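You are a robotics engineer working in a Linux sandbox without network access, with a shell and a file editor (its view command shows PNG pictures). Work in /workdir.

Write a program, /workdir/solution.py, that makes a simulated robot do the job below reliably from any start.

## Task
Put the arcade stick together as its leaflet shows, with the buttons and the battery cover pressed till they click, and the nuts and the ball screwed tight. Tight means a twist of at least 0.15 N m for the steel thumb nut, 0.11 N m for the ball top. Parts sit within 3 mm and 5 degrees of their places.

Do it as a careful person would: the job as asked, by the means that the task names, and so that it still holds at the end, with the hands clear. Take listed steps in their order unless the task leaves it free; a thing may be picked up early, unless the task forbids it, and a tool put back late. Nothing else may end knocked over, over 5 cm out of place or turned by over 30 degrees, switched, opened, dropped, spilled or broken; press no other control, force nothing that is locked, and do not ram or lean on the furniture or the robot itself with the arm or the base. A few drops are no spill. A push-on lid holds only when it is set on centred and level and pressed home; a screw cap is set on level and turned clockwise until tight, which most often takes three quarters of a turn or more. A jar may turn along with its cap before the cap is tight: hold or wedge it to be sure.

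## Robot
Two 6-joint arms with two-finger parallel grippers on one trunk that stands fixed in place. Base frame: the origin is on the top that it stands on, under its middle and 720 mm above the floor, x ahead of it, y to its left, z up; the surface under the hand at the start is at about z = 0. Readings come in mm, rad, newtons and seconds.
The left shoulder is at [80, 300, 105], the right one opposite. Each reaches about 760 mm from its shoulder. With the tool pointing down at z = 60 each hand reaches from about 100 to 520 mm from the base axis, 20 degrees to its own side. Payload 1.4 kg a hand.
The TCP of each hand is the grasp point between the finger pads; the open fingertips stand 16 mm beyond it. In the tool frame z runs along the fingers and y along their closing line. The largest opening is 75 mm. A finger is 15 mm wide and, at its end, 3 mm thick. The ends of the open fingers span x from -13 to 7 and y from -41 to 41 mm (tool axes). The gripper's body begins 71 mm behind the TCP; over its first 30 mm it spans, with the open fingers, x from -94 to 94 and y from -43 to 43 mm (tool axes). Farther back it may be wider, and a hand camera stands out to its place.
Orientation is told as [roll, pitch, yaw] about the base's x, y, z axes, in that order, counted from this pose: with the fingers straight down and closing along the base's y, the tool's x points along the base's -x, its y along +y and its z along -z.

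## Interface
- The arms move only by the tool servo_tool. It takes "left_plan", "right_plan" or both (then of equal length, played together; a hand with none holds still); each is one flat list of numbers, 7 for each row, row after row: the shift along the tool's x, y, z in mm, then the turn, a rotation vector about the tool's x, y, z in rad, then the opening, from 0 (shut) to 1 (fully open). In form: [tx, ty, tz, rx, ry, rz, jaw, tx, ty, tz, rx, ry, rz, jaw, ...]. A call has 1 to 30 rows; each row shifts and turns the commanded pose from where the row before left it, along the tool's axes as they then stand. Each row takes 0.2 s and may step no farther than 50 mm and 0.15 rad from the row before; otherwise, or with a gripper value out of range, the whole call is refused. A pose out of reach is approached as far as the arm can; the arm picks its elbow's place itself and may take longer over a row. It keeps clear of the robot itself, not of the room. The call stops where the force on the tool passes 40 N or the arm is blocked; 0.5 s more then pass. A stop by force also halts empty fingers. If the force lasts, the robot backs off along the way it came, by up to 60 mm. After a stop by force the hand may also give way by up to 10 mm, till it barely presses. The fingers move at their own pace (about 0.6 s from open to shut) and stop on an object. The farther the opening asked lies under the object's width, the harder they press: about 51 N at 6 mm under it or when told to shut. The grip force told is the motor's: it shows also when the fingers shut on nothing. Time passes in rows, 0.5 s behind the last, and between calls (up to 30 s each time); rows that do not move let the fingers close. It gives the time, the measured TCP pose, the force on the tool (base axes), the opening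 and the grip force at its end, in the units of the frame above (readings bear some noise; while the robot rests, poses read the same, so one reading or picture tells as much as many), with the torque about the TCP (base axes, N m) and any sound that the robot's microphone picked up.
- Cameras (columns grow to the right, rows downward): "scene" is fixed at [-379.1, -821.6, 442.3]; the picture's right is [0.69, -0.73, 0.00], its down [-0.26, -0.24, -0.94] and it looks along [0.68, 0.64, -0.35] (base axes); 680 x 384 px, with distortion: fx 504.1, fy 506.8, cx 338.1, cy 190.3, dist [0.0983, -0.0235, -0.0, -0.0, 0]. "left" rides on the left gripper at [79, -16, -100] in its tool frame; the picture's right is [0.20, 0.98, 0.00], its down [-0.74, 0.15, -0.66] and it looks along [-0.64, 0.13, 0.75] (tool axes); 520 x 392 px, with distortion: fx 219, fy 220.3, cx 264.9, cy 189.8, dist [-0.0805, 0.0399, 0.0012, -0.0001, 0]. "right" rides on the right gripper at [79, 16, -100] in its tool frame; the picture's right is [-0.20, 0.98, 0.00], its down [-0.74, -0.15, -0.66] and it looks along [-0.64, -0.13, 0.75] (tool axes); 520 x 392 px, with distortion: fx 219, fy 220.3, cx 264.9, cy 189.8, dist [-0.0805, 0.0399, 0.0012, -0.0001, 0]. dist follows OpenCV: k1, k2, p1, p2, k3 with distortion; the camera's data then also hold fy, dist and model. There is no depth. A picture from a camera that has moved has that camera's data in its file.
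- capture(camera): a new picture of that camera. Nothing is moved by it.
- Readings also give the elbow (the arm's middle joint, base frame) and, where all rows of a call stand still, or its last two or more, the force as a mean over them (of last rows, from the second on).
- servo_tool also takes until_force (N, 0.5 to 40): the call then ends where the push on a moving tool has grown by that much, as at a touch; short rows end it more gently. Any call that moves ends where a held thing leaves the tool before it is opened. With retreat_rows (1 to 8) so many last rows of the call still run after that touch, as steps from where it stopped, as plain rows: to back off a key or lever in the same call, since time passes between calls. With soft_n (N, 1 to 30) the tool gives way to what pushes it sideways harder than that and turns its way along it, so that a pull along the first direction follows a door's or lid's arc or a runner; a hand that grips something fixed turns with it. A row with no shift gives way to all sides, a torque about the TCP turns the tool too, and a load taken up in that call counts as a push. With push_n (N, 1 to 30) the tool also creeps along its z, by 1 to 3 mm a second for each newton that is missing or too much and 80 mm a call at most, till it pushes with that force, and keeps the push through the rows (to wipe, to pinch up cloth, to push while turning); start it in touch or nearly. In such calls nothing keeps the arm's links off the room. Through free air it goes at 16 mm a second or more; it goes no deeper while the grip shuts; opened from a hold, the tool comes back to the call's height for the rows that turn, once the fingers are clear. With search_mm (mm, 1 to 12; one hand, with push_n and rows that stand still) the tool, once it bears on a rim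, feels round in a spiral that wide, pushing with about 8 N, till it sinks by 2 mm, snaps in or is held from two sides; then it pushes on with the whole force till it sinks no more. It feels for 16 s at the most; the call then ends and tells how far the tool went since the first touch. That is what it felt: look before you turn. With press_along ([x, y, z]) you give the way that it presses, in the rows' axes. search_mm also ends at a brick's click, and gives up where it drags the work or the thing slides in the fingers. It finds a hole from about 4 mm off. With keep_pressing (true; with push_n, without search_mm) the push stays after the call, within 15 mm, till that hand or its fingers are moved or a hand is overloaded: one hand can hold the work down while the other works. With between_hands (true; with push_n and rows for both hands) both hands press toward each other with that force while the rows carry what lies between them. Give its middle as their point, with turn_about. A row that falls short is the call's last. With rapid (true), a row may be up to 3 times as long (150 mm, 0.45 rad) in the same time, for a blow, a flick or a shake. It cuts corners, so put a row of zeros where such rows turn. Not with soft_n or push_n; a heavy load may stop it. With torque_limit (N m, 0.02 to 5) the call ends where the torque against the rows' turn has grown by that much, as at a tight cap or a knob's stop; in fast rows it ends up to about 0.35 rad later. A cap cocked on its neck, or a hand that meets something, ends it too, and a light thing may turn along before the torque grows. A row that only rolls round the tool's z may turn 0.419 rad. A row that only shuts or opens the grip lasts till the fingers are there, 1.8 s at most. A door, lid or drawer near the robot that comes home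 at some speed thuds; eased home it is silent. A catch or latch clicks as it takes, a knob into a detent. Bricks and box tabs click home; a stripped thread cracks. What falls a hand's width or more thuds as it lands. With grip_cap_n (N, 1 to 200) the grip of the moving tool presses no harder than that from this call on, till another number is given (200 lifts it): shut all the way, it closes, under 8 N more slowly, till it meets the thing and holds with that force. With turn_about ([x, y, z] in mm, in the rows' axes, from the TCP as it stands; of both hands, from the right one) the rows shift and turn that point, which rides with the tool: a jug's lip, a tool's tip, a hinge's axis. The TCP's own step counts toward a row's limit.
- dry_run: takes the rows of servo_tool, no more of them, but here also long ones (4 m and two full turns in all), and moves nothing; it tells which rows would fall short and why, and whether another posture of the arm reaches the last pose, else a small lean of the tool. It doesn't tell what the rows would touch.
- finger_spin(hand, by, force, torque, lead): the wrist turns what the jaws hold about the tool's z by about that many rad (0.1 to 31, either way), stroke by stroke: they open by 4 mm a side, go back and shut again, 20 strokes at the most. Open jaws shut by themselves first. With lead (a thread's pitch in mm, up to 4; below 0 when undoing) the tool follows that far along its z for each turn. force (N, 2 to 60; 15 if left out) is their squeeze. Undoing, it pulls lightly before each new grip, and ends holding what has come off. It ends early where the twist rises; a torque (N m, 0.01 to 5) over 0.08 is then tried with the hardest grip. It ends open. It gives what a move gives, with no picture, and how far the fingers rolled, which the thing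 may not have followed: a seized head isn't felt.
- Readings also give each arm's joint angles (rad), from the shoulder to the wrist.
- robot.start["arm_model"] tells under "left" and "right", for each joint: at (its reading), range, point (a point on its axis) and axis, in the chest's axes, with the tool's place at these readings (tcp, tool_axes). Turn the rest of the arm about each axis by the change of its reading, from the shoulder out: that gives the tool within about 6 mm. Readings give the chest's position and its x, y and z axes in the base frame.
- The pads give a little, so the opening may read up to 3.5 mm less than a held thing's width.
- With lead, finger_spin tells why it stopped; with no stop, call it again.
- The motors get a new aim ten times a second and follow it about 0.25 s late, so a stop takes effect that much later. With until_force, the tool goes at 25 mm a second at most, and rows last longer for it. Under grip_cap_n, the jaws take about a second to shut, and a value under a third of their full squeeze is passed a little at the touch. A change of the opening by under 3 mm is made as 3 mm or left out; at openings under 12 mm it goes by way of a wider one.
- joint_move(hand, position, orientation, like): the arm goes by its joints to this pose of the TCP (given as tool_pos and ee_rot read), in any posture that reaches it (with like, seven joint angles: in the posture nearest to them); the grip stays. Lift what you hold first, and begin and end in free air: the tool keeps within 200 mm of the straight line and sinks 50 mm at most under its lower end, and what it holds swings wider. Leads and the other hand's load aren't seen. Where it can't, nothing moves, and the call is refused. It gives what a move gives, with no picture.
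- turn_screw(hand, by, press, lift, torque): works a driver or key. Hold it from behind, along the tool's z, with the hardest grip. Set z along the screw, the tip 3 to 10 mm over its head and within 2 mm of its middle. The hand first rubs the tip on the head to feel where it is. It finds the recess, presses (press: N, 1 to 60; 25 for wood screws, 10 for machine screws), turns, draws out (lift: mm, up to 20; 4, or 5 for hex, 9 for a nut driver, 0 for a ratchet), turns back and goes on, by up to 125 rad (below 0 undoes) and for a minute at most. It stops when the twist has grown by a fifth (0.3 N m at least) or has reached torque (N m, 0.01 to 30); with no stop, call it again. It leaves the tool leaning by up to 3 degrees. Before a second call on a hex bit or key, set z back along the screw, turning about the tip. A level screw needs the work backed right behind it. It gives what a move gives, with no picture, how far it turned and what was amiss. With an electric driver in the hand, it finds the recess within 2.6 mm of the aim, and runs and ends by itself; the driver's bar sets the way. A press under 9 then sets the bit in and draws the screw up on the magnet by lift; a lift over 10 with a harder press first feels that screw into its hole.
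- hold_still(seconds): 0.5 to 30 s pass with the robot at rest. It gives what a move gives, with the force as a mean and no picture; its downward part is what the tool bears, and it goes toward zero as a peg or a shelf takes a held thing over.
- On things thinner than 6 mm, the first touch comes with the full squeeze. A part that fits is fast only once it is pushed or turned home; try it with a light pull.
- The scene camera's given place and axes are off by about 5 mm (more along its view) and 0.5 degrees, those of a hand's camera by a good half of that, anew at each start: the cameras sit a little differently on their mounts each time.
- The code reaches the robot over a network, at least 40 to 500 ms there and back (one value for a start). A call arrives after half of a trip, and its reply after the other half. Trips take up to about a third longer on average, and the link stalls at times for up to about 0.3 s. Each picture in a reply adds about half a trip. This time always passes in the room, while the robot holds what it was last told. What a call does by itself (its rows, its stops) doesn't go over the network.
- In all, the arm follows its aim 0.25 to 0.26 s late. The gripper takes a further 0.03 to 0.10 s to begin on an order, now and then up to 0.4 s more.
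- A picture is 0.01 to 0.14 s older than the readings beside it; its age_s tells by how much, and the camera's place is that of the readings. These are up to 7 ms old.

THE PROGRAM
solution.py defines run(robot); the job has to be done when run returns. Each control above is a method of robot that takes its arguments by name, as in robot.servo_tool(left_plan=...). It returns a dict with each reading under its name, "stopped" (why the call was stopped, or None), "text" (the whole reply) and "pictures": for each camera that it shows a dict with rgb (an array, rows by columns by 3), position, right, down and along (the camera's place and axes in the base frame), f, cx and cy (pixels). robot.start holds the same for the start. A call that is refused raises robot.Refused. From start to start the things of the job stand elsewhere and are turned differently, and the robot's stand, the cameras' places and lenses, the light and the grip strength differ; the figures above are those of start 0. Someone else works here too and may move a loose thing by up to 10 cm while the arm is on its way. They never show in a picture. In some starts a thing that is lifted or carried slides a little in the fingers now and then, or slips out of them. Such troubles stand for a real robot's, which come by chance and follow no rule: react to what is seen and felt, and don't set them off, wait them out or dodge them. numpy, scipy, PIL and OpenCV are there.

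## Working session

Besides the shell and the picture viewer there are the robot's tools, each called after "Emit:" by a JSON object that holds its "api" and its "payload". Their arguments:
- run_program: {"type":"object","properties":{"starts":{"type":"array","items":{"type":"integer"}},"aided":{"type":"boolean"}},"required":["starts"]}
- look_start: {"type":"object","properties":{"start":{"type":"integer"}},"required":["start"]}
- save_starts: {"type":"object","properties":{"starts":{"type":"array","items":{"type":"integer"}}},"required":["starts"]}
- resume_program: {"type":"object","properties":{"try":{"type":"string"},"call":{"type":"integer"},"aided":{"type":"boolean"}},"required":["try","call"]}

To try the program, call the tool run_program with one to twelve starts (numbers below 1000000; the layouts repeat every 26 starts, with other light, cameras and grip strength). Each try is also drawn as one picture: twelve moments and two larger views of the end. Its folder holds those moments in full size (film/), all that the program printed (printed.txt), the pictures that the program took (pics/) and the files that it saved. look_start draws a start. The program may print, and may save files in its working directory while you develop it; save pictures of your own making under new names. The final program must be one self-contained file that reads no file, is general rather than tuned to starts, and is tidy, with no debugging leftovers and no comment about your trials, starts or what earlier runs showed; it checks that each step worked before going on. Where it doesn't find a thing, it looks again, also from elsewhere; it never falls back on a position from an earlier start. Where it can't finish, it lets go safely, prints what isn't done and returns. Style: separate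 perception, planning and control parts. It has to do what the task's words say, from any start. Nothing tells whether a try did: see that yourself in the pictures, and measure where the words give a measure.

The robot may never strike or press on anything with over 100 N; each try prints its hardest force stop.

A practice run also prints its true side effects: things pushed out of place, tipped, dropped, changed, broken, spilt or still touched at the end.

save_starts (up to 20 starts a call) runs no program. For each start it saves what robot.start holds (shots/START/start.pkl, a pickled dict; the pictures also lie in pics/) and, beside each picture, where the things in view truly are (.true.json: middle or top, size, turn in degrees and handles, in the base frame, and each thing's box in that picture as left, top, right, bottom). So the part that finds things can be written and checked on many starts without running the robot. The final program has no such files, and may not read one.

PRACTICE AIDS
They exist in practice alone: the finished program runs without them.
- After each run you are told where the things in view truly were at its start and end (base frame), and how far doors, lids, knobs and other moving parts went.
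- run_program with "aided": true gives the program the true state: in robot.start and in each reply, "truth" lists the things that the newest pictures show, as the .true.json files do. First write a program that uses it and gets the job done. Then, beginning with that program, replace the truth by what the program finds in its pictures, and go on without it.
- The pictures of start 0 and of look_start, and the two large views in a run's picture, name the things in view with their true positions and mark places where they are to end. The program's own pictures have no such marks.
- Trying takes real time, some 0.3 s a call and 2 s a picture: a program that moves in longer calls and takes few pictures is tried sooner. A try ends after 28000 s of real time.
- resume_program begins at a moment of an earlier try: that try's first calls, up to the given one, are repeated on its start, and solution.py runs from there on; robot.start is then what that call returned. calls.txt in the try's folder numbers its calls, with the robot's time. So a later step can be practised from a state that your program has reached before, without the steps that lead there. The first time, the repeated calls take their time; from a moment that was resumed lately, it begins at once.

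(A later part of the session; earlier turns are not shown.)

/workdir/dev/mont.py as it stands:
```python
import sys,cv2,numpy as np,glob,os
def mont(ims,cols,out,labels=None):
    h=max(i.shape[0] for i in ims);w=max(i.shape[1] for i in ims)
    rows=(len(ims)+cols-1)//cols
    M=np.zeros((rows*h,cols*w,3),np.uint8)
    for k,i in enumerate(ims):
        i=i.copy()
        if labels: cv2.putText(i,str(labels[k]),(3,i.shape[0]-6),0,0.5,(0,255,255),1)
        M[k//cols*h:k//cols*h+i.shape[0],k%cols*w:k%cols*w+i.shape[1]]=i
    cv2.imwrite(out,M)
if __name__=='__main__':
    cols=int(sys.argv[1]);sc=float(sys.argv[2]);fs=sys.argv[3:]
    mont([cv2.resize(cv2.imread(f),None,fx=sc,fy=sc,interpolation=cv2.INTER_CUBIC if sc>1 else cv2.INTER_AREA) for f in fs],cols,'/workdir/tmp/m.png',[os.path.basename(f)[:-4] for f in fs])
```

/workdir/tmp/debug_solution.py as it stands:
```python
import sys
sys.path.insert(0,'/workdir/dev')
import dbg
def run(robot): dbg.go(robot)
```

```bash
cd /workdir; cat src/55_hand.py src/60_job.py
```

```text
class Hand:
    """Takes the tool through poses of the world, and feels what it meets."""
    SQUEEZE = 40.0
    TIGHT = 0.32    # N m; about twice what the task asks, since the joints' friction shows in the reading

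    def __init__(self, arm, planner):
        self.arm, self.planner, self.held = arm, planner, None

    def shoot(self):
        return Shot(self.arm.capture(), self.arm.stance, self.held)

    def go(self, poses, **options):
        """Tells whether the move was ended by the torque limit."""
        joints = [self.arm.calibration.joints(pose) for pose in poses]
        if min(map(joint_room, joints)) < 0:
            raise Trouble("a place is out of reach")
        return self._check(self.arm.move(joints, **options))

    def _check(self, stopped):
        if self.held and ("left the tool" in (stopped or "") or self.arm.width < 0.5 * self.held.kind.grip_widths[0]):
            name, self.held = self.held.kind.name, None
            raise Lost(f"the {name} slipped out of the fingers")
        if stopped and "torque" not in stopped:
            raise Trouble(f"the arm was stopped ({stopped})")
        return bool(stopped)

    def travel(self, goal, **options):
        self.go(self.planner.route(self.arm.tool, goal), **options)

    def withdraw(self):
        with suppress(Trouble):
            self.go(self.planner.way_out(self.arm.tool))

    def glide(self, goal, pace=12.0, **options):
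        """Goes along a straight line."""
        start = self.arm.tool
        step = step_of(inverse(start) @ goal)
        parts = int(max(np.linalg.norm(step[:3]) / 12, np.linalg.norm(step[3:]) / 0.12)) + 1
        self.go([start @ nudge(step * (i + 1) / parts) for i in range(parts)], pace=pace, **options)

    def rise(self, by, **options):
        self.go([self.planner.raised(self.arm.tool, self.arm.tool[2, 3] + by * share) for share in (0.3, 0.6, 1.0)],
                pace=12.0, **options)

    def miss(self, goal):
        """How far the fingertips are beside and above where they should be."""
        x, y, z = carry(self.arm.tool, [0, 0, FINGER_TIP]) - carry(goal, [0, 0, FINGER_TIP])
        return np.hypot(x, y), z

    def settle(self, goal, beside, above, tries=4, **options):
        """Goes to a pose, and again till the fingertips are that near to it."""
        self.glide(goal, 8.0, **options)
        for _ in range(tries):
            if (np.abs(self.miss(goal)) < (beside, above)).all():
                break
            self.glide(goal, 3.0)

    def shut(self, kind, grasp, squeeze=SQUEEZE):
        """Tells whether the fingers met something as wide as that part."""
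        self.arm.grip(0, grip_cap_n=squeeze)
        return -3.5 - 25 * kind.skew(grasp) < self.arm.width - kind.width(grasp) < 1.5 + 8 * kind.skew(grasp)

    def take_hold(self, thing):
        self.arm.grip(0, grip_cap_n=self.SQUEEZE)
        self.held = Thing(thing.kind, inverse(self.arm.tool) @ thing.pose)

    def let_go(self, margin=10.0):
        """Takes the load off the part and opens."""
        self.held = None
        self.arm.relax()
        self.arm.grip(self.arm.width + margin)

    def feel_in(self, inside):
        """Lowers the held part to just under a pose; tells whether it got there."""
        self.glide(shift(z=-4.5) @ inside, 4.0, touching=True)
        if 0 <= self.miss(inside)[1] < 2.5:
            self.press(6)
        return self.miss(inside)[1] < 0

    def comes_off(self):
        """Pulls lightly at the held part; tells whether it rose, or else has caught on a thread."""
        goal = shift(z=8) @ self.arm.tool
        self.glide(goal, 4.0, touching=True)
        if self.miss(goal)[1] > -6 or self.arm.force[2] > -2.5:
            return True
        self.arm.relax()
        return False

    def press(self, force):
        self._check(self.arm.move([self.arm.joints], push=force))

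    def rolled(self, middle):
        return step_of(inverse(middle) @ self.arm.tool)[5]

    def roll(self, middle, angle, **options):
        """Turns about the axis of a pose, till the tool stands so far clockwise of it."""
        now = self.rolled(middle)
        return self.go([middle @ turn(2, a) for a in np.linspace(now, angle, int(abs(angle - now) / 0.13) + 2)[1:]],
                       **options)

    def turn_till_tight(self, kind, middle, half, most):
        """Screws a part down stroke by stroke, and then in small steps; gives the turns after which it was tight."""
        drag, turned, stiff = [0.05], 0.0, False
        if abs(self.rolled(middle)) > half:
            self.travel(shift(z=kind.rise + 12) @ middle @ turn(2, -half))
            self.settle(shift(z=kind.rise + 8) @ middle @ turn(2, -half), 1.5, 2.5)
        while turned < 2 * np.pi * most:
            self.roll(shift(z=1) @ middle, -half)
            self.settle(middle @ turn(2, -half), 1.5, 1.2, 2)
            if not self.shut(kind, middle, 200.0 if stiff else 25.0):
                raise Trouble(f"the {kind.name} is not on its thread")
            if stiff:
                for angle in np.arange(4, 46, 3.5) * DEG:
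                    self.go([middle @ turn(2, angle - half)], touching=True)
                    if self.arm.twist - np.median(drag) > self.TIGHT:
                        self.let_go(8.0)
                        return turned / (2 * np.pi)
                stiff = False
            else:
                stiff = self.roll(shift(z=-1) @ middle, half, touching=True, torque_limit=0.12)
                drag += [] if stiff else [self.arm.twist]
            turned += self.rolled(middle) + half
            self.let_go(8.0)
        return np.inf


# ========================================================================= the job

# Where a part is tried, in turn, round the place at which its hole is seen.
PECKS = [shift(radius * np.cos(angle), radius * np.sin(angle))
         for radius, angles in ((0.0, (0, 0)), (1.2, (0, 180, 60, 240, 120, 300)), (2.4, (30, 210, 90, 270, 150, 330)))
         for angle in np.array(angles) * DEG]


class Assembly:
    """Works through the leaflet, and checks each step before the next."""

    def __init__(self, robot):
        start = robot.start
        self.calibration = Calibration(inverse(read_tool(start)) @ read_camera(start["pictures"]["right"]))
        self.scene = Scene(self.calibration)
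        self.arm = Arm(robot, self.calibration)
        self.planner = Planner(self.scene, self.arm)
        self.hand = Hand(self.arm, self.planner)
        self.todo = list(LEAFLET)

    def work(self):
        self.survey()
        while self.todo:
            self.mount(self.todo[0])
            self.todo.pop(0)

    # ------------------------------------------------------------------ looking

    def look_from(self, poses, opening=None):
        """A picture from the end of a way, or from as far as the arm gets along it."""
        with suppress(Trouble):
            self.hand.go(poses, opening=opening)
        return self.hand.shoot()

    def look_round(self):
        """Pictures from the poses of the sweep, the nearest first."""
        poses = self.planner.sweep()
        while poses:
            pose = poses.pop(np.argmin([apart(pose, self.arm.tool) for pose in poses]))
            yield self.look_from(self.planner.route(self.arm.tool, pose), 0)

    def take_stock(self, shots):
        kinds = [step.kind for step in self.todo]
        self.scene.take_stock(shots, kinds[1:] if self.hand.held else kinds)

    def survey(self):
        """Finds the case, calibrates the hand on it, and finds the parts and the clutter round them."""
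        self.hand.go([self.planner.raised(self.arm.tool, 180), self.planner.raised(hand_pose((280, -350, 0), 0), 180)])
        shots = [self.look_from([pose], 0) for pose in self.planner.sweep()]
        for shot in [shot for shot in shots if self.scene.see_case(shot) is None]:
            self.scene.see_case(shot)
        if not self.calibration.knows_case:
            raise Trouble("the case is not in sight")
        for pose, opening in self.planner.case_views():
            shots.append(self.look_from([pose], opening))
            self.scene.see_fingers(shots[-1])
            self.scene.see_case(shots[-1])
        self.take_stock(shots)
        self.scene.map_clutter(shots)

    def locate(self, kind):
        """A loose part of this kind; if none is known, the table is searched till one shows clearly."""
        scene, shots = self.scene, []
        if not scene.known(kind):
            for shot in self.look_round():
                shots.append(shot)
                scene.see_case(shot)
                scene.loose = [thing for thing in scene.loose if thing.kind is not kind]
                self.take_stock(shots)
                if any(thing.score > scene.SURE_FIT for thing in scene.known(kind)):
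                    break
        if not scene.known(kind):
            raise Lost(f"no {kind.name} stands on the table")
        return scene.known(kind)[0]

    def look_closely(self, kind, place):
        """A part that lies any way up near a place, or None."""
        shots = [self.look_from(self.planner.route(self.arm.tool, pose), 0) for pose in self.planner.views_of(place)]
        return self.scene.see_fallen(kind, shots, place) if len(shots) > 1 else None

    def track_down(self, kind):
        """Searches the table and the case's top for a part that has fallen."""
        lost_at, shots = self.arm.tool, list(self.look_round())
        for shot in shots:
            self.scene.see_case(shot)
        for place in self.scene.traces(kind, shots, lost_at)[:6]:
            if thing := self.look_closely(kind, place):
                return thing
        raise Trouble(f"the {kind.name} is not in sight")

    def look_again(self, was):
        """A part that has been let go. Both ends of a nut look the same, so it is taken to have turned least."""
        thing = self.look_closely(was.kind, was.upright_on()) or self.track_down(was.kind)
        return thing.turned_over() if was.kind is NUT and thing.pose[:3, 2] @ was.pose[:3, 2] < 0 else thing

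    def stays(self, thing):
        """Looks at a part again, and tells whether it is still where it was."""
        was = thing.pose
        self.take_stock([self.hand.shoot()])
        return thing in self.scene.loose and apart(thing.pose, was) < 6

    def sight_slot(self, step, must_see=False):
        """A step's place on the case's top, and the held part, as they are seen from here."""
        shot, was = self.hand.shoot(), self.calibration.case()
        case = self.scene.see_case(shot)
        if case is None and must_see and all(self.scene.see_case(shot) is None for shot in self.look_round()):
            raise Trouble("the case is not in sight")
        if apart(self.calibration.case() @ shift(*step.place), was @ shift(*step.place)) > 6:
            raise Trouble("the case has moved")
        self.hand.held = self.scene.see_held(shot)
        case = self.calibration.case() if case is None else case
        slot = case @ shift(*step.place)
        joystick = next((thing for thing in self.scene.mounted if thing.kind is JOYSTICK), None)
        if joystick and step.place == WELL:
            slot = case @ shift(*self.scene.see_mounted(shot, case, joystick, 1.0).pose[:2, 3])
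        return upright(*slot[:3, 3], yaw_of(slot))

    # ------------------------------------------------------------------ the steps

    def mount(self, step):
        """Does one step of the leaflet."""
        for _ in range(3):
            seat = self.set_in(step)
            if self.finish(step, seat):
                self.hand.rise(step.kind.rise + 12)
                self.scene.mounted.append(Thing(step.kind, upright(*step.place, step.seat)))
                return
            self.take_off(step, seat)
        raise Trouble(f"the {step.kind.name} does not get tight")

    def set_in(self, step):
        """Fetches a part and inserts it; after a mishap it tries again, with a fresh grip every other time."""
        lost = False
        for attempt in range(6):
            try:
                if lost:
                    self.stand_up(self.track_down(step.kind))
                if self.hand.held and attempt % 2 == 0:
                    self.set_down()
                if not self.hand.held:
                    self.pick(step)
                return self.insert(step)
            except Trouble as trouble:
                print(f"Trying again: {trouble}.")
                lost = isinstance(trouble, Lost)
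                self.hand.withdraw()
        raise Trouble(f"the {step.kind.name} could not be set in")

    def pick(self, step):
        kind, hand = step.kind, self.hand
        for _ in range(8):
            thing = self.locate(kind)
            try:
                grasp = self.planner.grasp(thing, step)
            except Trouble:
                self.slide_out(thing)
                continue
            hand.travel(self.planner.raised(thing.pose @ grasp, TRAVEL_HEIGHT), opening=kind.opening(grasp))
            if not self.stays(thing):
                continue
            grasp = self.planner.grasp(thing, step)
            hand.travel(shift(z=kind.rise + 10) @ thing.pose @ grasp, opening=kind.opening(grasp))
            if self.stays(thing) and self.take(thing, grasp):
                if not kind.awkward(grasp) and self.planner.placing_cost(step, hand.held.pose) < np.inf:
                    return
                self.set_down()
        raise Trouble(f"the {kind.name} could not be picked up")

    def slide_out(self, thing):
        """Slides a part that the fingers cannot get round to where they can."""
        start, way = self.planner.drag(thing)
        self.hand.travel(shift(z=15) @ start, opening=0)
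        if self.stays(thing):
            self.hand.go([shift(*share * way, -6) @ start for share in np.linspace(0, 1, 8)], pace=5.0, touching=True)
            thing.pose = shift(*0.85 * way) @ thing.pose
            self.hand.rise(30)

    def take(self, thing, grasp):
        """Comes down on a part from just above it, grips and lifts it; tells whether that worked."""
        kind, hand = thing.kind, self.hand
        hand.settle(shift(z=kind.rise + 3) @ thing.pose @ grasp, 1.8, 2.5)
        for higher in (0.0, 1.3):
            goal = shift(z=higher) @ thing.pose @ grasp
            hand.settle(goal, 1.5, 0.9, 3)
            if hand.miss(goal)[1] < 3 and hand.shut(kind, grasp):
                hand.held = self.scene.see_grasped(hand.shoot(), thing)
                self.scene.loose.remove(thing)
                self.scene.bare.append(thing.pose[:2, 3])
                hand.rise(15)
                return True
            empty = self.arm.width < 4
            self.arm.grip(kind.opening(grasp))
            if empty:
                self.scene.dismiss(thing)
                break
        hand.rise(kind.rise + 10)
        return False

    def put_away(self):
        """Lets the held part go on a bare patch of the table; gives it as it lay when the fingers opened."""
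        hand, held = self.hand, self.hand.held
        spot = self.planner.parking(held)
        hand.travel(shift(z=10) @ spot)
        hand.glide(shift(z=-5) @ spot, 4.0, touching=True)
        thing = Thing(held.kind, self.arm.tool @ held.pose)
        hand.let_go(14.0)
        hand.rise(held.kind.rise + 12)
        return thing

    def set_down(self):
        thing = self.put_away()
        self.scene.loose.insert(0, Thing(thing.kind, thing.upright_on()))

    def stand_up(self, thing):
        """Turns a part that has fallen over in steps till it stands."""
        hand, kind = self.hand, thing.kind
        for _ in range(6):
            if thing.stands:
                self.scene.loose.insert(0, thing)
                return
            tool, opening = self.planner.waist_grasp(thing)
            hand.travel(shift(z=45) @ tool, opening=opening)
            hand.settle(shift(z=30) @ tool, 1.8, 2.5)
            hand.settle(tool, 1.5, 1.5, 3)
            hand.take_hold(thing)
            hand.rise(15)
            thing = self.look_again(self.put_away())
        raise Trouble(f"the {kind.name} could not be stood up")

    def insert(self, step):
        """Sets the held part in and presses it home; gives the pose of its seat in the world."""
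        hand = self.hand
        yaw = self.planner.placing(step, hand.held.pose)
        slot = self.calibration.case() @ shift(*step.place)

        def tool(height):
            return slot @ upright(0, 0, height, yaw) @ inverse(hand.held.pose)
        hand.travel(self.planner.raised(tool(step.entry + 20), max(TRAVEL_HEIGHT, tool(step.entry + 20)[2, 3])))
        slot = self.sight_slot(step, must_see=True)
        hand.travel(tool(step.entry + 10))
        for peck in PECKS:
            slot = self.sight_slot(step) @ peck
            hand.settle(tool(step.entry + 4), 0.8, 2.0)
            clicks = self.arm.clicks
            if hand.feel_in(tool(step.inside)) or step.turns and not hand.comes_off():
                break
            hand.glide(tool(step.entry + 10))
        else:
            raise Trouble(f"the {step.kind.name} does not go in")
        slot = shift(*(self.arm.tool @ hand.held.pose)[:2, 3] - slot[:2, 3]) @ slot
        if step.turns:
            return slot @ shift(z=step.seat)
        hand.glide(tool(step.seat), 6.0, touching=True)
        for force in (10, 16, 22, 28, 33) if step.clicks else (5, 10):
            hand.press(force)
            if self.arm.clicks > clicks if step.clicks else hand.miss(tool(step.seat))[1] < 2:
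                return slot @ shift(z=step.seat)
        raise Trouble(f"the {step.kind.name} does not go home")

    def finish(self, step, seat):
        """Lets go of a part that has been set in, and screws it tight if it has a thread; tells whether it holds."""
        if not step.turns:
            self.hand.let_go()
            return True
        self.hand.press(4)
        self.hand.let_go(8.0)
        turns = self.hand.turn_till_tight(step.kind, *self.planner.stroke(step.kind, seat), step.turns + 4)
        if turns < 0.6 * step.turns:
            raise Trouble(f"the {step.kind.name} jams on its thread")
        return turns < np.inf

    def take_off(self, step, seat):
        """Takes a part that spins freely back to the table. A nut does so when it is upside down."""
        self.hand.take_hold(Thing(step.kind, seat))
        if not self.hand.comes_off():
            self.hand.let_go()
            raise Trouble(f"the {step.kind.name} neither gets tight nor comes off")
        self.hand.rise(step.entry - step.seat)
        thing = self.put_away()
        self.stand_up(self.look_again(thing.turned_over() if step.kind is NUT else thing))

    def retire(self):
        """Sets down what the hand still holds, and takes the hand clear of the work."""
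        with suppress(Trouble):
            if self.hand.held:
                self.set_down()
        with suppress(Trouble):
            if not self.hand.held and self.arm.width > self.arm.opening + 2:
                self.hand.let_go()
            self.hand.travel(self.planner.raised(hand_pose((280, -380, 0), 0), 170))


def run(robot):
    assembly = Assembly(robot)
    try:
        assembly.work()
        print("The arcade stick is put together.")
    except (Trouble, robot.Refused) as trouble:
        print(f"Stopped: {trouble}. Not done: {', '.join(step.kind.name for step in assembly.todo)}.")
    assembly.retire()
```

```bash
cd /workdir; cp tmp/solution_038.py solution.py; dev/build.sh >/dev/null 2>&1; cat dev/build.sh; cat dev/lib.py | head -30; cd dev; OMP_NUM_THREADS=1 python t49.py
```

```text
#!/bin/sh
cd /workdir; cat src/*.py > solution.py; python3 -c "import ast,sys;ast.parse(open('solution.py').read())"; wc -l solution.py
import glob,pickle,json,sys,os
for _f in sorted(glob.glob('/workdir/src/*.py')):
    exec(compile(open(_f).read(),_f,'exec'),globals())
from mont import mont
np.set_printoptions(precision=2,suppress=True,linewidth=200)
def overlay(pic,items,box=None,scale=4,gamma=.7):
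    """items: list of (pixels,colour)"""
    allp=np.vstack([i[0] for i in items]) if items else None
    if box is None:
        c=(allp.min(0)+allp.max(0))/2;h=max(np.ptp(allp,axis=0).max()/2+8,10);box=(c[0]-h,c[1]-h,c[0]+h,c[1]+h);scale=scale*75/(2*h)
    W=int((box[2]-box[0])*scale);H=int((box[3]-box[1])*scale)
    M=np.array([[scale,0,-box[0]*scale],[0,scale,-box[1]*scale]],float)
    im=cv2.warpAffine((255*(pic.rgb[:,:,::-1]/255.)**gamma).astype(np.uint8),M,(W,H),flags=cv2.INTER_CUBIC)
    for p,col in items:
        for u in p@M[:,:2].T+M[:,2]: cv2.circle(im,(int(u[0]*16),int(u[1]*16)),16,col,-1,cv2.LINE_AA,4)
    return im
def truth_of(st):
    T={}
    for c in ('scene','left','right'):
        for t in json.load(open(f'/workdir/shots/{st%26}/pics/000_{c}.true.json'))['things']: T[(t['name'],tuple(t['centre']))]=t
    return list(T.values())
192
r med -0.01 low 44:-0.12 249:-0.08 251:-0.08 317:-0.08 268:-0.07 | high 119:0.15 72:0.13 50:0.08 281:0.08 224:0.08
b med 0.00 low 245:-0.10 119:-0.09 272:-0.08 255:-0.08 72:-0.08 | high 265:0.10 317:0.10 44:0.08 239:0.08 268:0.08
mean med 76.42 low 300:53.45 44:58.16 312:60.25 6:60.41 273:61.18 | high 263:109.63 309:101.79 4:99.56 306:99.37 211:99.15
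hand med 39.33 low 266:14.18 128:14.30 299:14.75 72:16.71 65:16.88 | high 211:67.34 263:65.80 279:60.50 96:59.97 4:57.73
grain med 1.88 low 13:1.12 112:1.13 245:1.16 60:1.17 266:1.18 | high 249:3.28 300:3.14 241:3.06 311:2.97 79:2.96
sharp med 1.95 low 272:1.63 231:1.65 250:1.66 35:1.66 123:1.67 | high 220:2.31 204:2.31 300:2.28 215:2.28 222:2.26
sat med 0.61 low 4:0.57 115:0.57 252:0.57 69:0.58 210:0.58 | high 84:0.69 6:0.69 101:0.69 299:0.69 65:0.68
val med 0.57 low 6:0.39 32:0.39 84:0.40 72:0.43 266:0.44 | high 4:0.74 37:0.73 263:0.72 115:0.72 277:0.71
```

```bash
cd /workdir; cp tmp/debug_solution.py solution.py; cat dev/dbg.py
```

```text
"""debug wrapper: logs, checkpoints, resume"""
import lib,time,io,traceback
from lib import *
F=[None];N=[0];SH=[];TRUTH=[None];A=[None]
def log(*a):
    if F[0] is None: F[0]=open('debug.txt','a')
    print(*a,file=F[0],flush=True)
lib.log=log
class Rob:
    def __init__(s,r): s.r=r;s.start=r.start;s.Refused=r.Refused
    def __getattr__(s,n):
        f=getattr(s.r,n)
        def g(**k):
            x=f(**k);N[0]+=1
            if n=='capture': TRUTH[0]=x.get('truth')
            return x
        return g
import re
def notes(r): return [l for l in r['text'].split('\n') if l and not re.match(r'(left_|right_|chest|clock|truth|right joints allow|left joints allow)',l)]
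D=[0]
def wrap_(cls,name,after=None,before=None):
    f=getattr(cls,name)
    def g(s,*a,**k):
        if before: before(s,*a,**k)
        r=f(s,*a,**k)
        if after: after(s,r,*a,**k)
        return r
    setattr(cls,name,g)
def fmt(P): return f"{P[:3,3].round(1)} yaw {yaw_of(P)/DEG:.1f} tilt {tilt_of(P)/DEG:.1f}"
def fmth(P): return f"{P[:3,3].round(2)} axis {(P[:3,2]/DEG).round(1)[:2]}"
def a_send(s,r,aims,opening=None,**k):
    T=s.tool;x=''
    j=A[0]
    if j and j.hand.held and j.todo and j.calibration.knows_case:
        d=inverse(j.calibration.case()@shift(*j.todo[0].place))@T@j.hand.held.pose
        if np.hypot(*d[:2,3])<15: x=f' part {d[:3,3].round(1)}'
    log(f"    #{N[0]} t{s.reply['clock']:.0f} n{len(aims)} tcp {T[:3,3].round(1)} y{yaw_of(T@FINGERS_DOWN)/DEG:.0f} F {s.force} Mz {s.twist} w {s.width} g {s.reply['right_grasp_force']}{x}",k or '',notes(s.reply) or '')
wrap_(Arm,'send',a_send)
def a_shoot(s,r):
    SH.append(dict(n=N[0],stance=r.stance.__dict__,held=r.held and (r.held.kind.name,r.held.pose),values=s.arm.calibration.values.copy(),truth=TRUTH[0],step=len(LEAFLET)-len(A[0].todo)))
    log(f'  shot #{N[0]}')
wrap_(Hand,'shoot',a_shoot)
wrap_(Hand,'settle',lambda s,r,goal,*a,**k:log('  settled %.1f %.1f'%s.miss(goal)))
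wrap_(Hand,'comes_off',lambda s,r:log('  comes_off',r))
wrap_(Hand,'feel_in',lambda s,r,*a,**k:log('  feel_in',r))
wrap_(Scene,'see_case',lambda s,r,sh:log('  case',None if r is None else (step_of(inverse(s.calibration.case())@r)/[1,1,1,DEG,DEG,DEG]).round(2),'places',(len(s.calibration.values)-24)//3))
wrap_(Scene,'see_grasped',lambda s,r,sh,t:log('  grasped',fmth(r.pose),'%.2f'%r.score))
wrap_(Scene,'see_held',lambda s,r,sh:log('  held','same' if r is sh.held else 'SLID '+fmth(r.pose)+' %.2f'%r.score))
wrap_(Scene,'see_mounted',lambda s,r,*a:log('  mounted',r.kind.name,fmt(r.pose),'%.2f'%r.score))
OLD={}
def b_stock(s,*a): OLD.clear();OLD.update({t:t.pose for t in s.loose})
def a_stock(s,r,*a):
    k=A[0].todo[0].kind
    log('  stock',len(s.loose),'/',len(A[0].todo),*[f'NEW {t.kind.name} {t.pose[:2,3].round()} {t.score:.2f};' for t in s.loose if t not in OLD],*[f'LOST {t.kind.name};' for t in OLD if t not in s.loose],*[f'{t.kind.name} d {(t.pose-OLD[t])[:2,3].round(1)};' for t in s.loose if t in OLD and (t.kind is k or apart(t.pose,OLD[t])>3)])
wrap_(Scene,'take_stock',a_stock,b_stock)
def a_grasp(s,r,t,st):
    T=t.pose@r;log('  grasp at',t.pose[:2,3].round(),'roll %.0f lean %.0f clear %.0f strain %.1f'%(wrap(yaw_of(T@FINGERS_DOWN)-bearing(T))/DEG,np.arcsin(r[2,0])/DEG*-1,s.clearance(T,t.kind.width(r)+12,s.obstacles(t.pose,t)),s.strain(T)),'r %.0f foot %.0f skew %.0f'%(reach(T),s.foot_room(T),t.kind.skew(r)/DEG),'off',carry(r,[0,0,FINGER_TIP])[:2].round(),'AWKWARD'*bool(t.kind.awkward(r)))
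wrap_(Planner,'grasp',a_grasp)
wrap_(Planner,'drag',lambda s,r,t:log('  DRAG',t.pose[:2,3].round(),r[1],'roll %.0f tilt %.0f'%(wrap(yaw_of(r[0]@FINGERS_DOWN)-bearing(r[0]))/DEG,tilt_of(r[0]@FINGERS_DOWN)/DEG)))
wrap_(Planner,'stroke',lambda s,r,*a:log('  stroke %.0f'%(2*r[1]/DEG)))
wrap_(Arm,'may_pass',lambda s,r,w,o=None:log('  may_pass',r,'#%d'%N[0],'r %.0f'%reach(tool_at(w[-1])),o))
wrap_(Hand,'turn_till_tight',lambda s,r,*a:log('  turns %.1f'%r))
wrap_(Assembly,'set_down',lambda s,r:log('  SETDOWN',fmt(s.scene.loose[0].pose)))
wrap_(Scene,'traces',lambda s,r,*a:log('  FALL traces',[p[:3,3].round().astype(int).tolist() for p in r[:8]],len(r)))
def fmtf(t): return t and f"{carry(t.pose,[0,0,t.kind.height/2]).round(1)} tilt {tilt_of(t.pose)/DEG:.0f} s {t.score:.2f}"
wrap_(Sighting,'near',lambda s,r,p:log('  FALL near',p[:3,3].round(),'views',len(s.views),'->',fmtf(r),'#%d'%N[0]))
wrap_(Scene,'see_fallen',lambda s,r,*a:log('  FALL seen',fmtf(r)))
wrap_(Planner,'waist_grasp',lambda s,r,t:log('  FALL waist lean %.0f rel %.0f roll %.0f open %.0f'%(tilt_of(r[0]@FINGERS_DOWN)/DEG,tilt_of(inverse(t.pose)@r[0]@FINGERS_DOWN)/DEG,wrap(yaw_of(r[0]@FINGERS_DOWN)-bearing(r[0]))/DEG,r[1])))
def a_put(s,r): log('  FALL put',fmtf(r));tell_truth(s)
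wrap_(Assembly,'put_away',a_put)
RC=[0]
def b_rec(s,k): RC[0]+=1;checkpoint(s,f'r{RC[0]}')
wrap_(Assembly,'track_down',None,b_rec)
wrap_(Assembly,'stand_up',lambda s,r,t:log('  FALL RECOVERED',t.kind.name))
wrap_(Assembly,'look_again',lambda s,r,t:log('  FALL again',fmtf(r)))
wrap_(Assembly,'take_off',None,lambda s,*a:log('  FALL TAKE OFF'))
STATIC={}
def _reg():
    for i,st in enumerate(LEAFLET): STATIC[f's{i}']=st;STATIC[f'k{i}']=st.kind
_reg();BYID={id(v):k for k,v in STATIC.items()}
class Pk(pickle.Pickler):
    def persistent_id(s,o): return 'robot' if isinstance(o,Rob) else 'fv' if s.slim and type(o) is list and o and isinstance(o[0],View) else BYID.get(id(o))
def load_ck(path,robot=None):
    class Up(pickle.Unpickler):
        def persistent_load(s,p): return robot if p=='robot' else load_ck(os.path.dirname(path)+'/first_views.pkl') if p=='fv' else STATIC[p]
    Picture.gains=Arm.gains=np.ones(3,np.float32)
    return Up(open(path,'rb')).load()
def checkpoint(j,name):
    r=j.arm.reply;j.arm.reply={k:v for k,v in r.items() if k!='pictures'}
    if not os.path.exists('first_views.pkl'):
        import copy;V=[copy.copy(v) for v in j.scene.first_views]
        for v in V: v._plane=None,None,None
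        p=Pk(open('first_views.pkl','wb'));p.slim=False;p.dump(V);del p
    p=Pk(open(f'ck_{name}.pkl','wb'));p.slim=True;p.dump((j,N[0]));del p;log(f'CHECKPOINT ck_{name} call {N[0]}')
def truth_line(j):
    T=TRUTH[0] or [];c=[t for t in T if 'case' in t['name']]
    if c:
        C=upright(*c[0]['centre'][:2],46,c[0]['yaw']*DEG)
        return [(t['name'],carry(inverse(C),t['centre'])[:2].round(1),t['foot_top_z'][0]-46,t['tilt']) for t in T if t['foot_top_z'][0]>5]
def b_mount(s,st):
    i=LEAFLET.index(st);log(f"=== {i} {st.kind.name} t {s.arm.reply['clock']}");checkpoint(s,i);save()
wrap_(Assembly,'mount',None,b_mount)
wrap_(Assembly,'finish',None,lambda s,st,*a:st.turns and checkpoint(s,f'{LEAFLET.index(st)}s'))
_init=Trouble.__init__
def tell_truth(j):
    for cam in ('scene','right'):
        T=j.arm.robot.r.capture(camera=cam).get('truth') or [];N[0]+=1
        log('  TRUTH',cam,[(t['name'],t['centre'],t['foot_top_z'],t['yaw'],t['tilt']) for t in T if j.todo[0].kind.name.split()[0] in t['name']+' thumb'*('nut' in t['name']) or 'case' in t['name']])
        if cam=='right': SH.append(dict(n=N[0],stance=j.arm.stance.__dict__,held=None,values=j.calibration.values.copy(),truth=T,step=len(LEAFLET)-len(j.todo)))
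def t_init(s,*a):
    _init(s,*a);log('  TROUBLE',*a)
    if A[0] and A[0].todo and re.search('slipped|stands|thread|tight|go in|go home|case',a[0]): tell_truth(A[0])
_mount=Assembly.mount
GO_ON=[True];LAST=[15]
def mount_on(s,st):
    if LEAFLET.index(st)>LAST[0]: return
    try: _mount(s,st)
    except Trouble as t:
        log('  GAVEUP',t);print('GAVEUP',t)
        if st.kind is JOYSTICK or not GO_ON[0]: raise
        if s.hand.held: s.set_down()
Assembly.mount=mount_on
Trouble.__init__=t_init
def save(): pickle.dump(SH,open('shots.pkl','wb'))
def go(robot,ck=None,prep=None):
    rob=Rob(robot);init=Assembly.__init__
    def ini(s,r):
        A[0]=s
        if ck:
            j,N[0]=load_ck(ck,rob);s.__dict__=j.__dict__;s.survey=lambda:None
            if prep: prep(s)
        else: init(s,r)
    Assembly.__init__=ini
    if ck:
        gs=lambda s:{k:v for k,v in s.__dict__.items() if k!='survey'};Assembly.__getstate__=gs
    try: lib.run(rob)
    except BaseException: log(traceback.format_exc());raise
    finally: save();print('clock',A[0].arm.reply['clock'],'calls',N[0])
```

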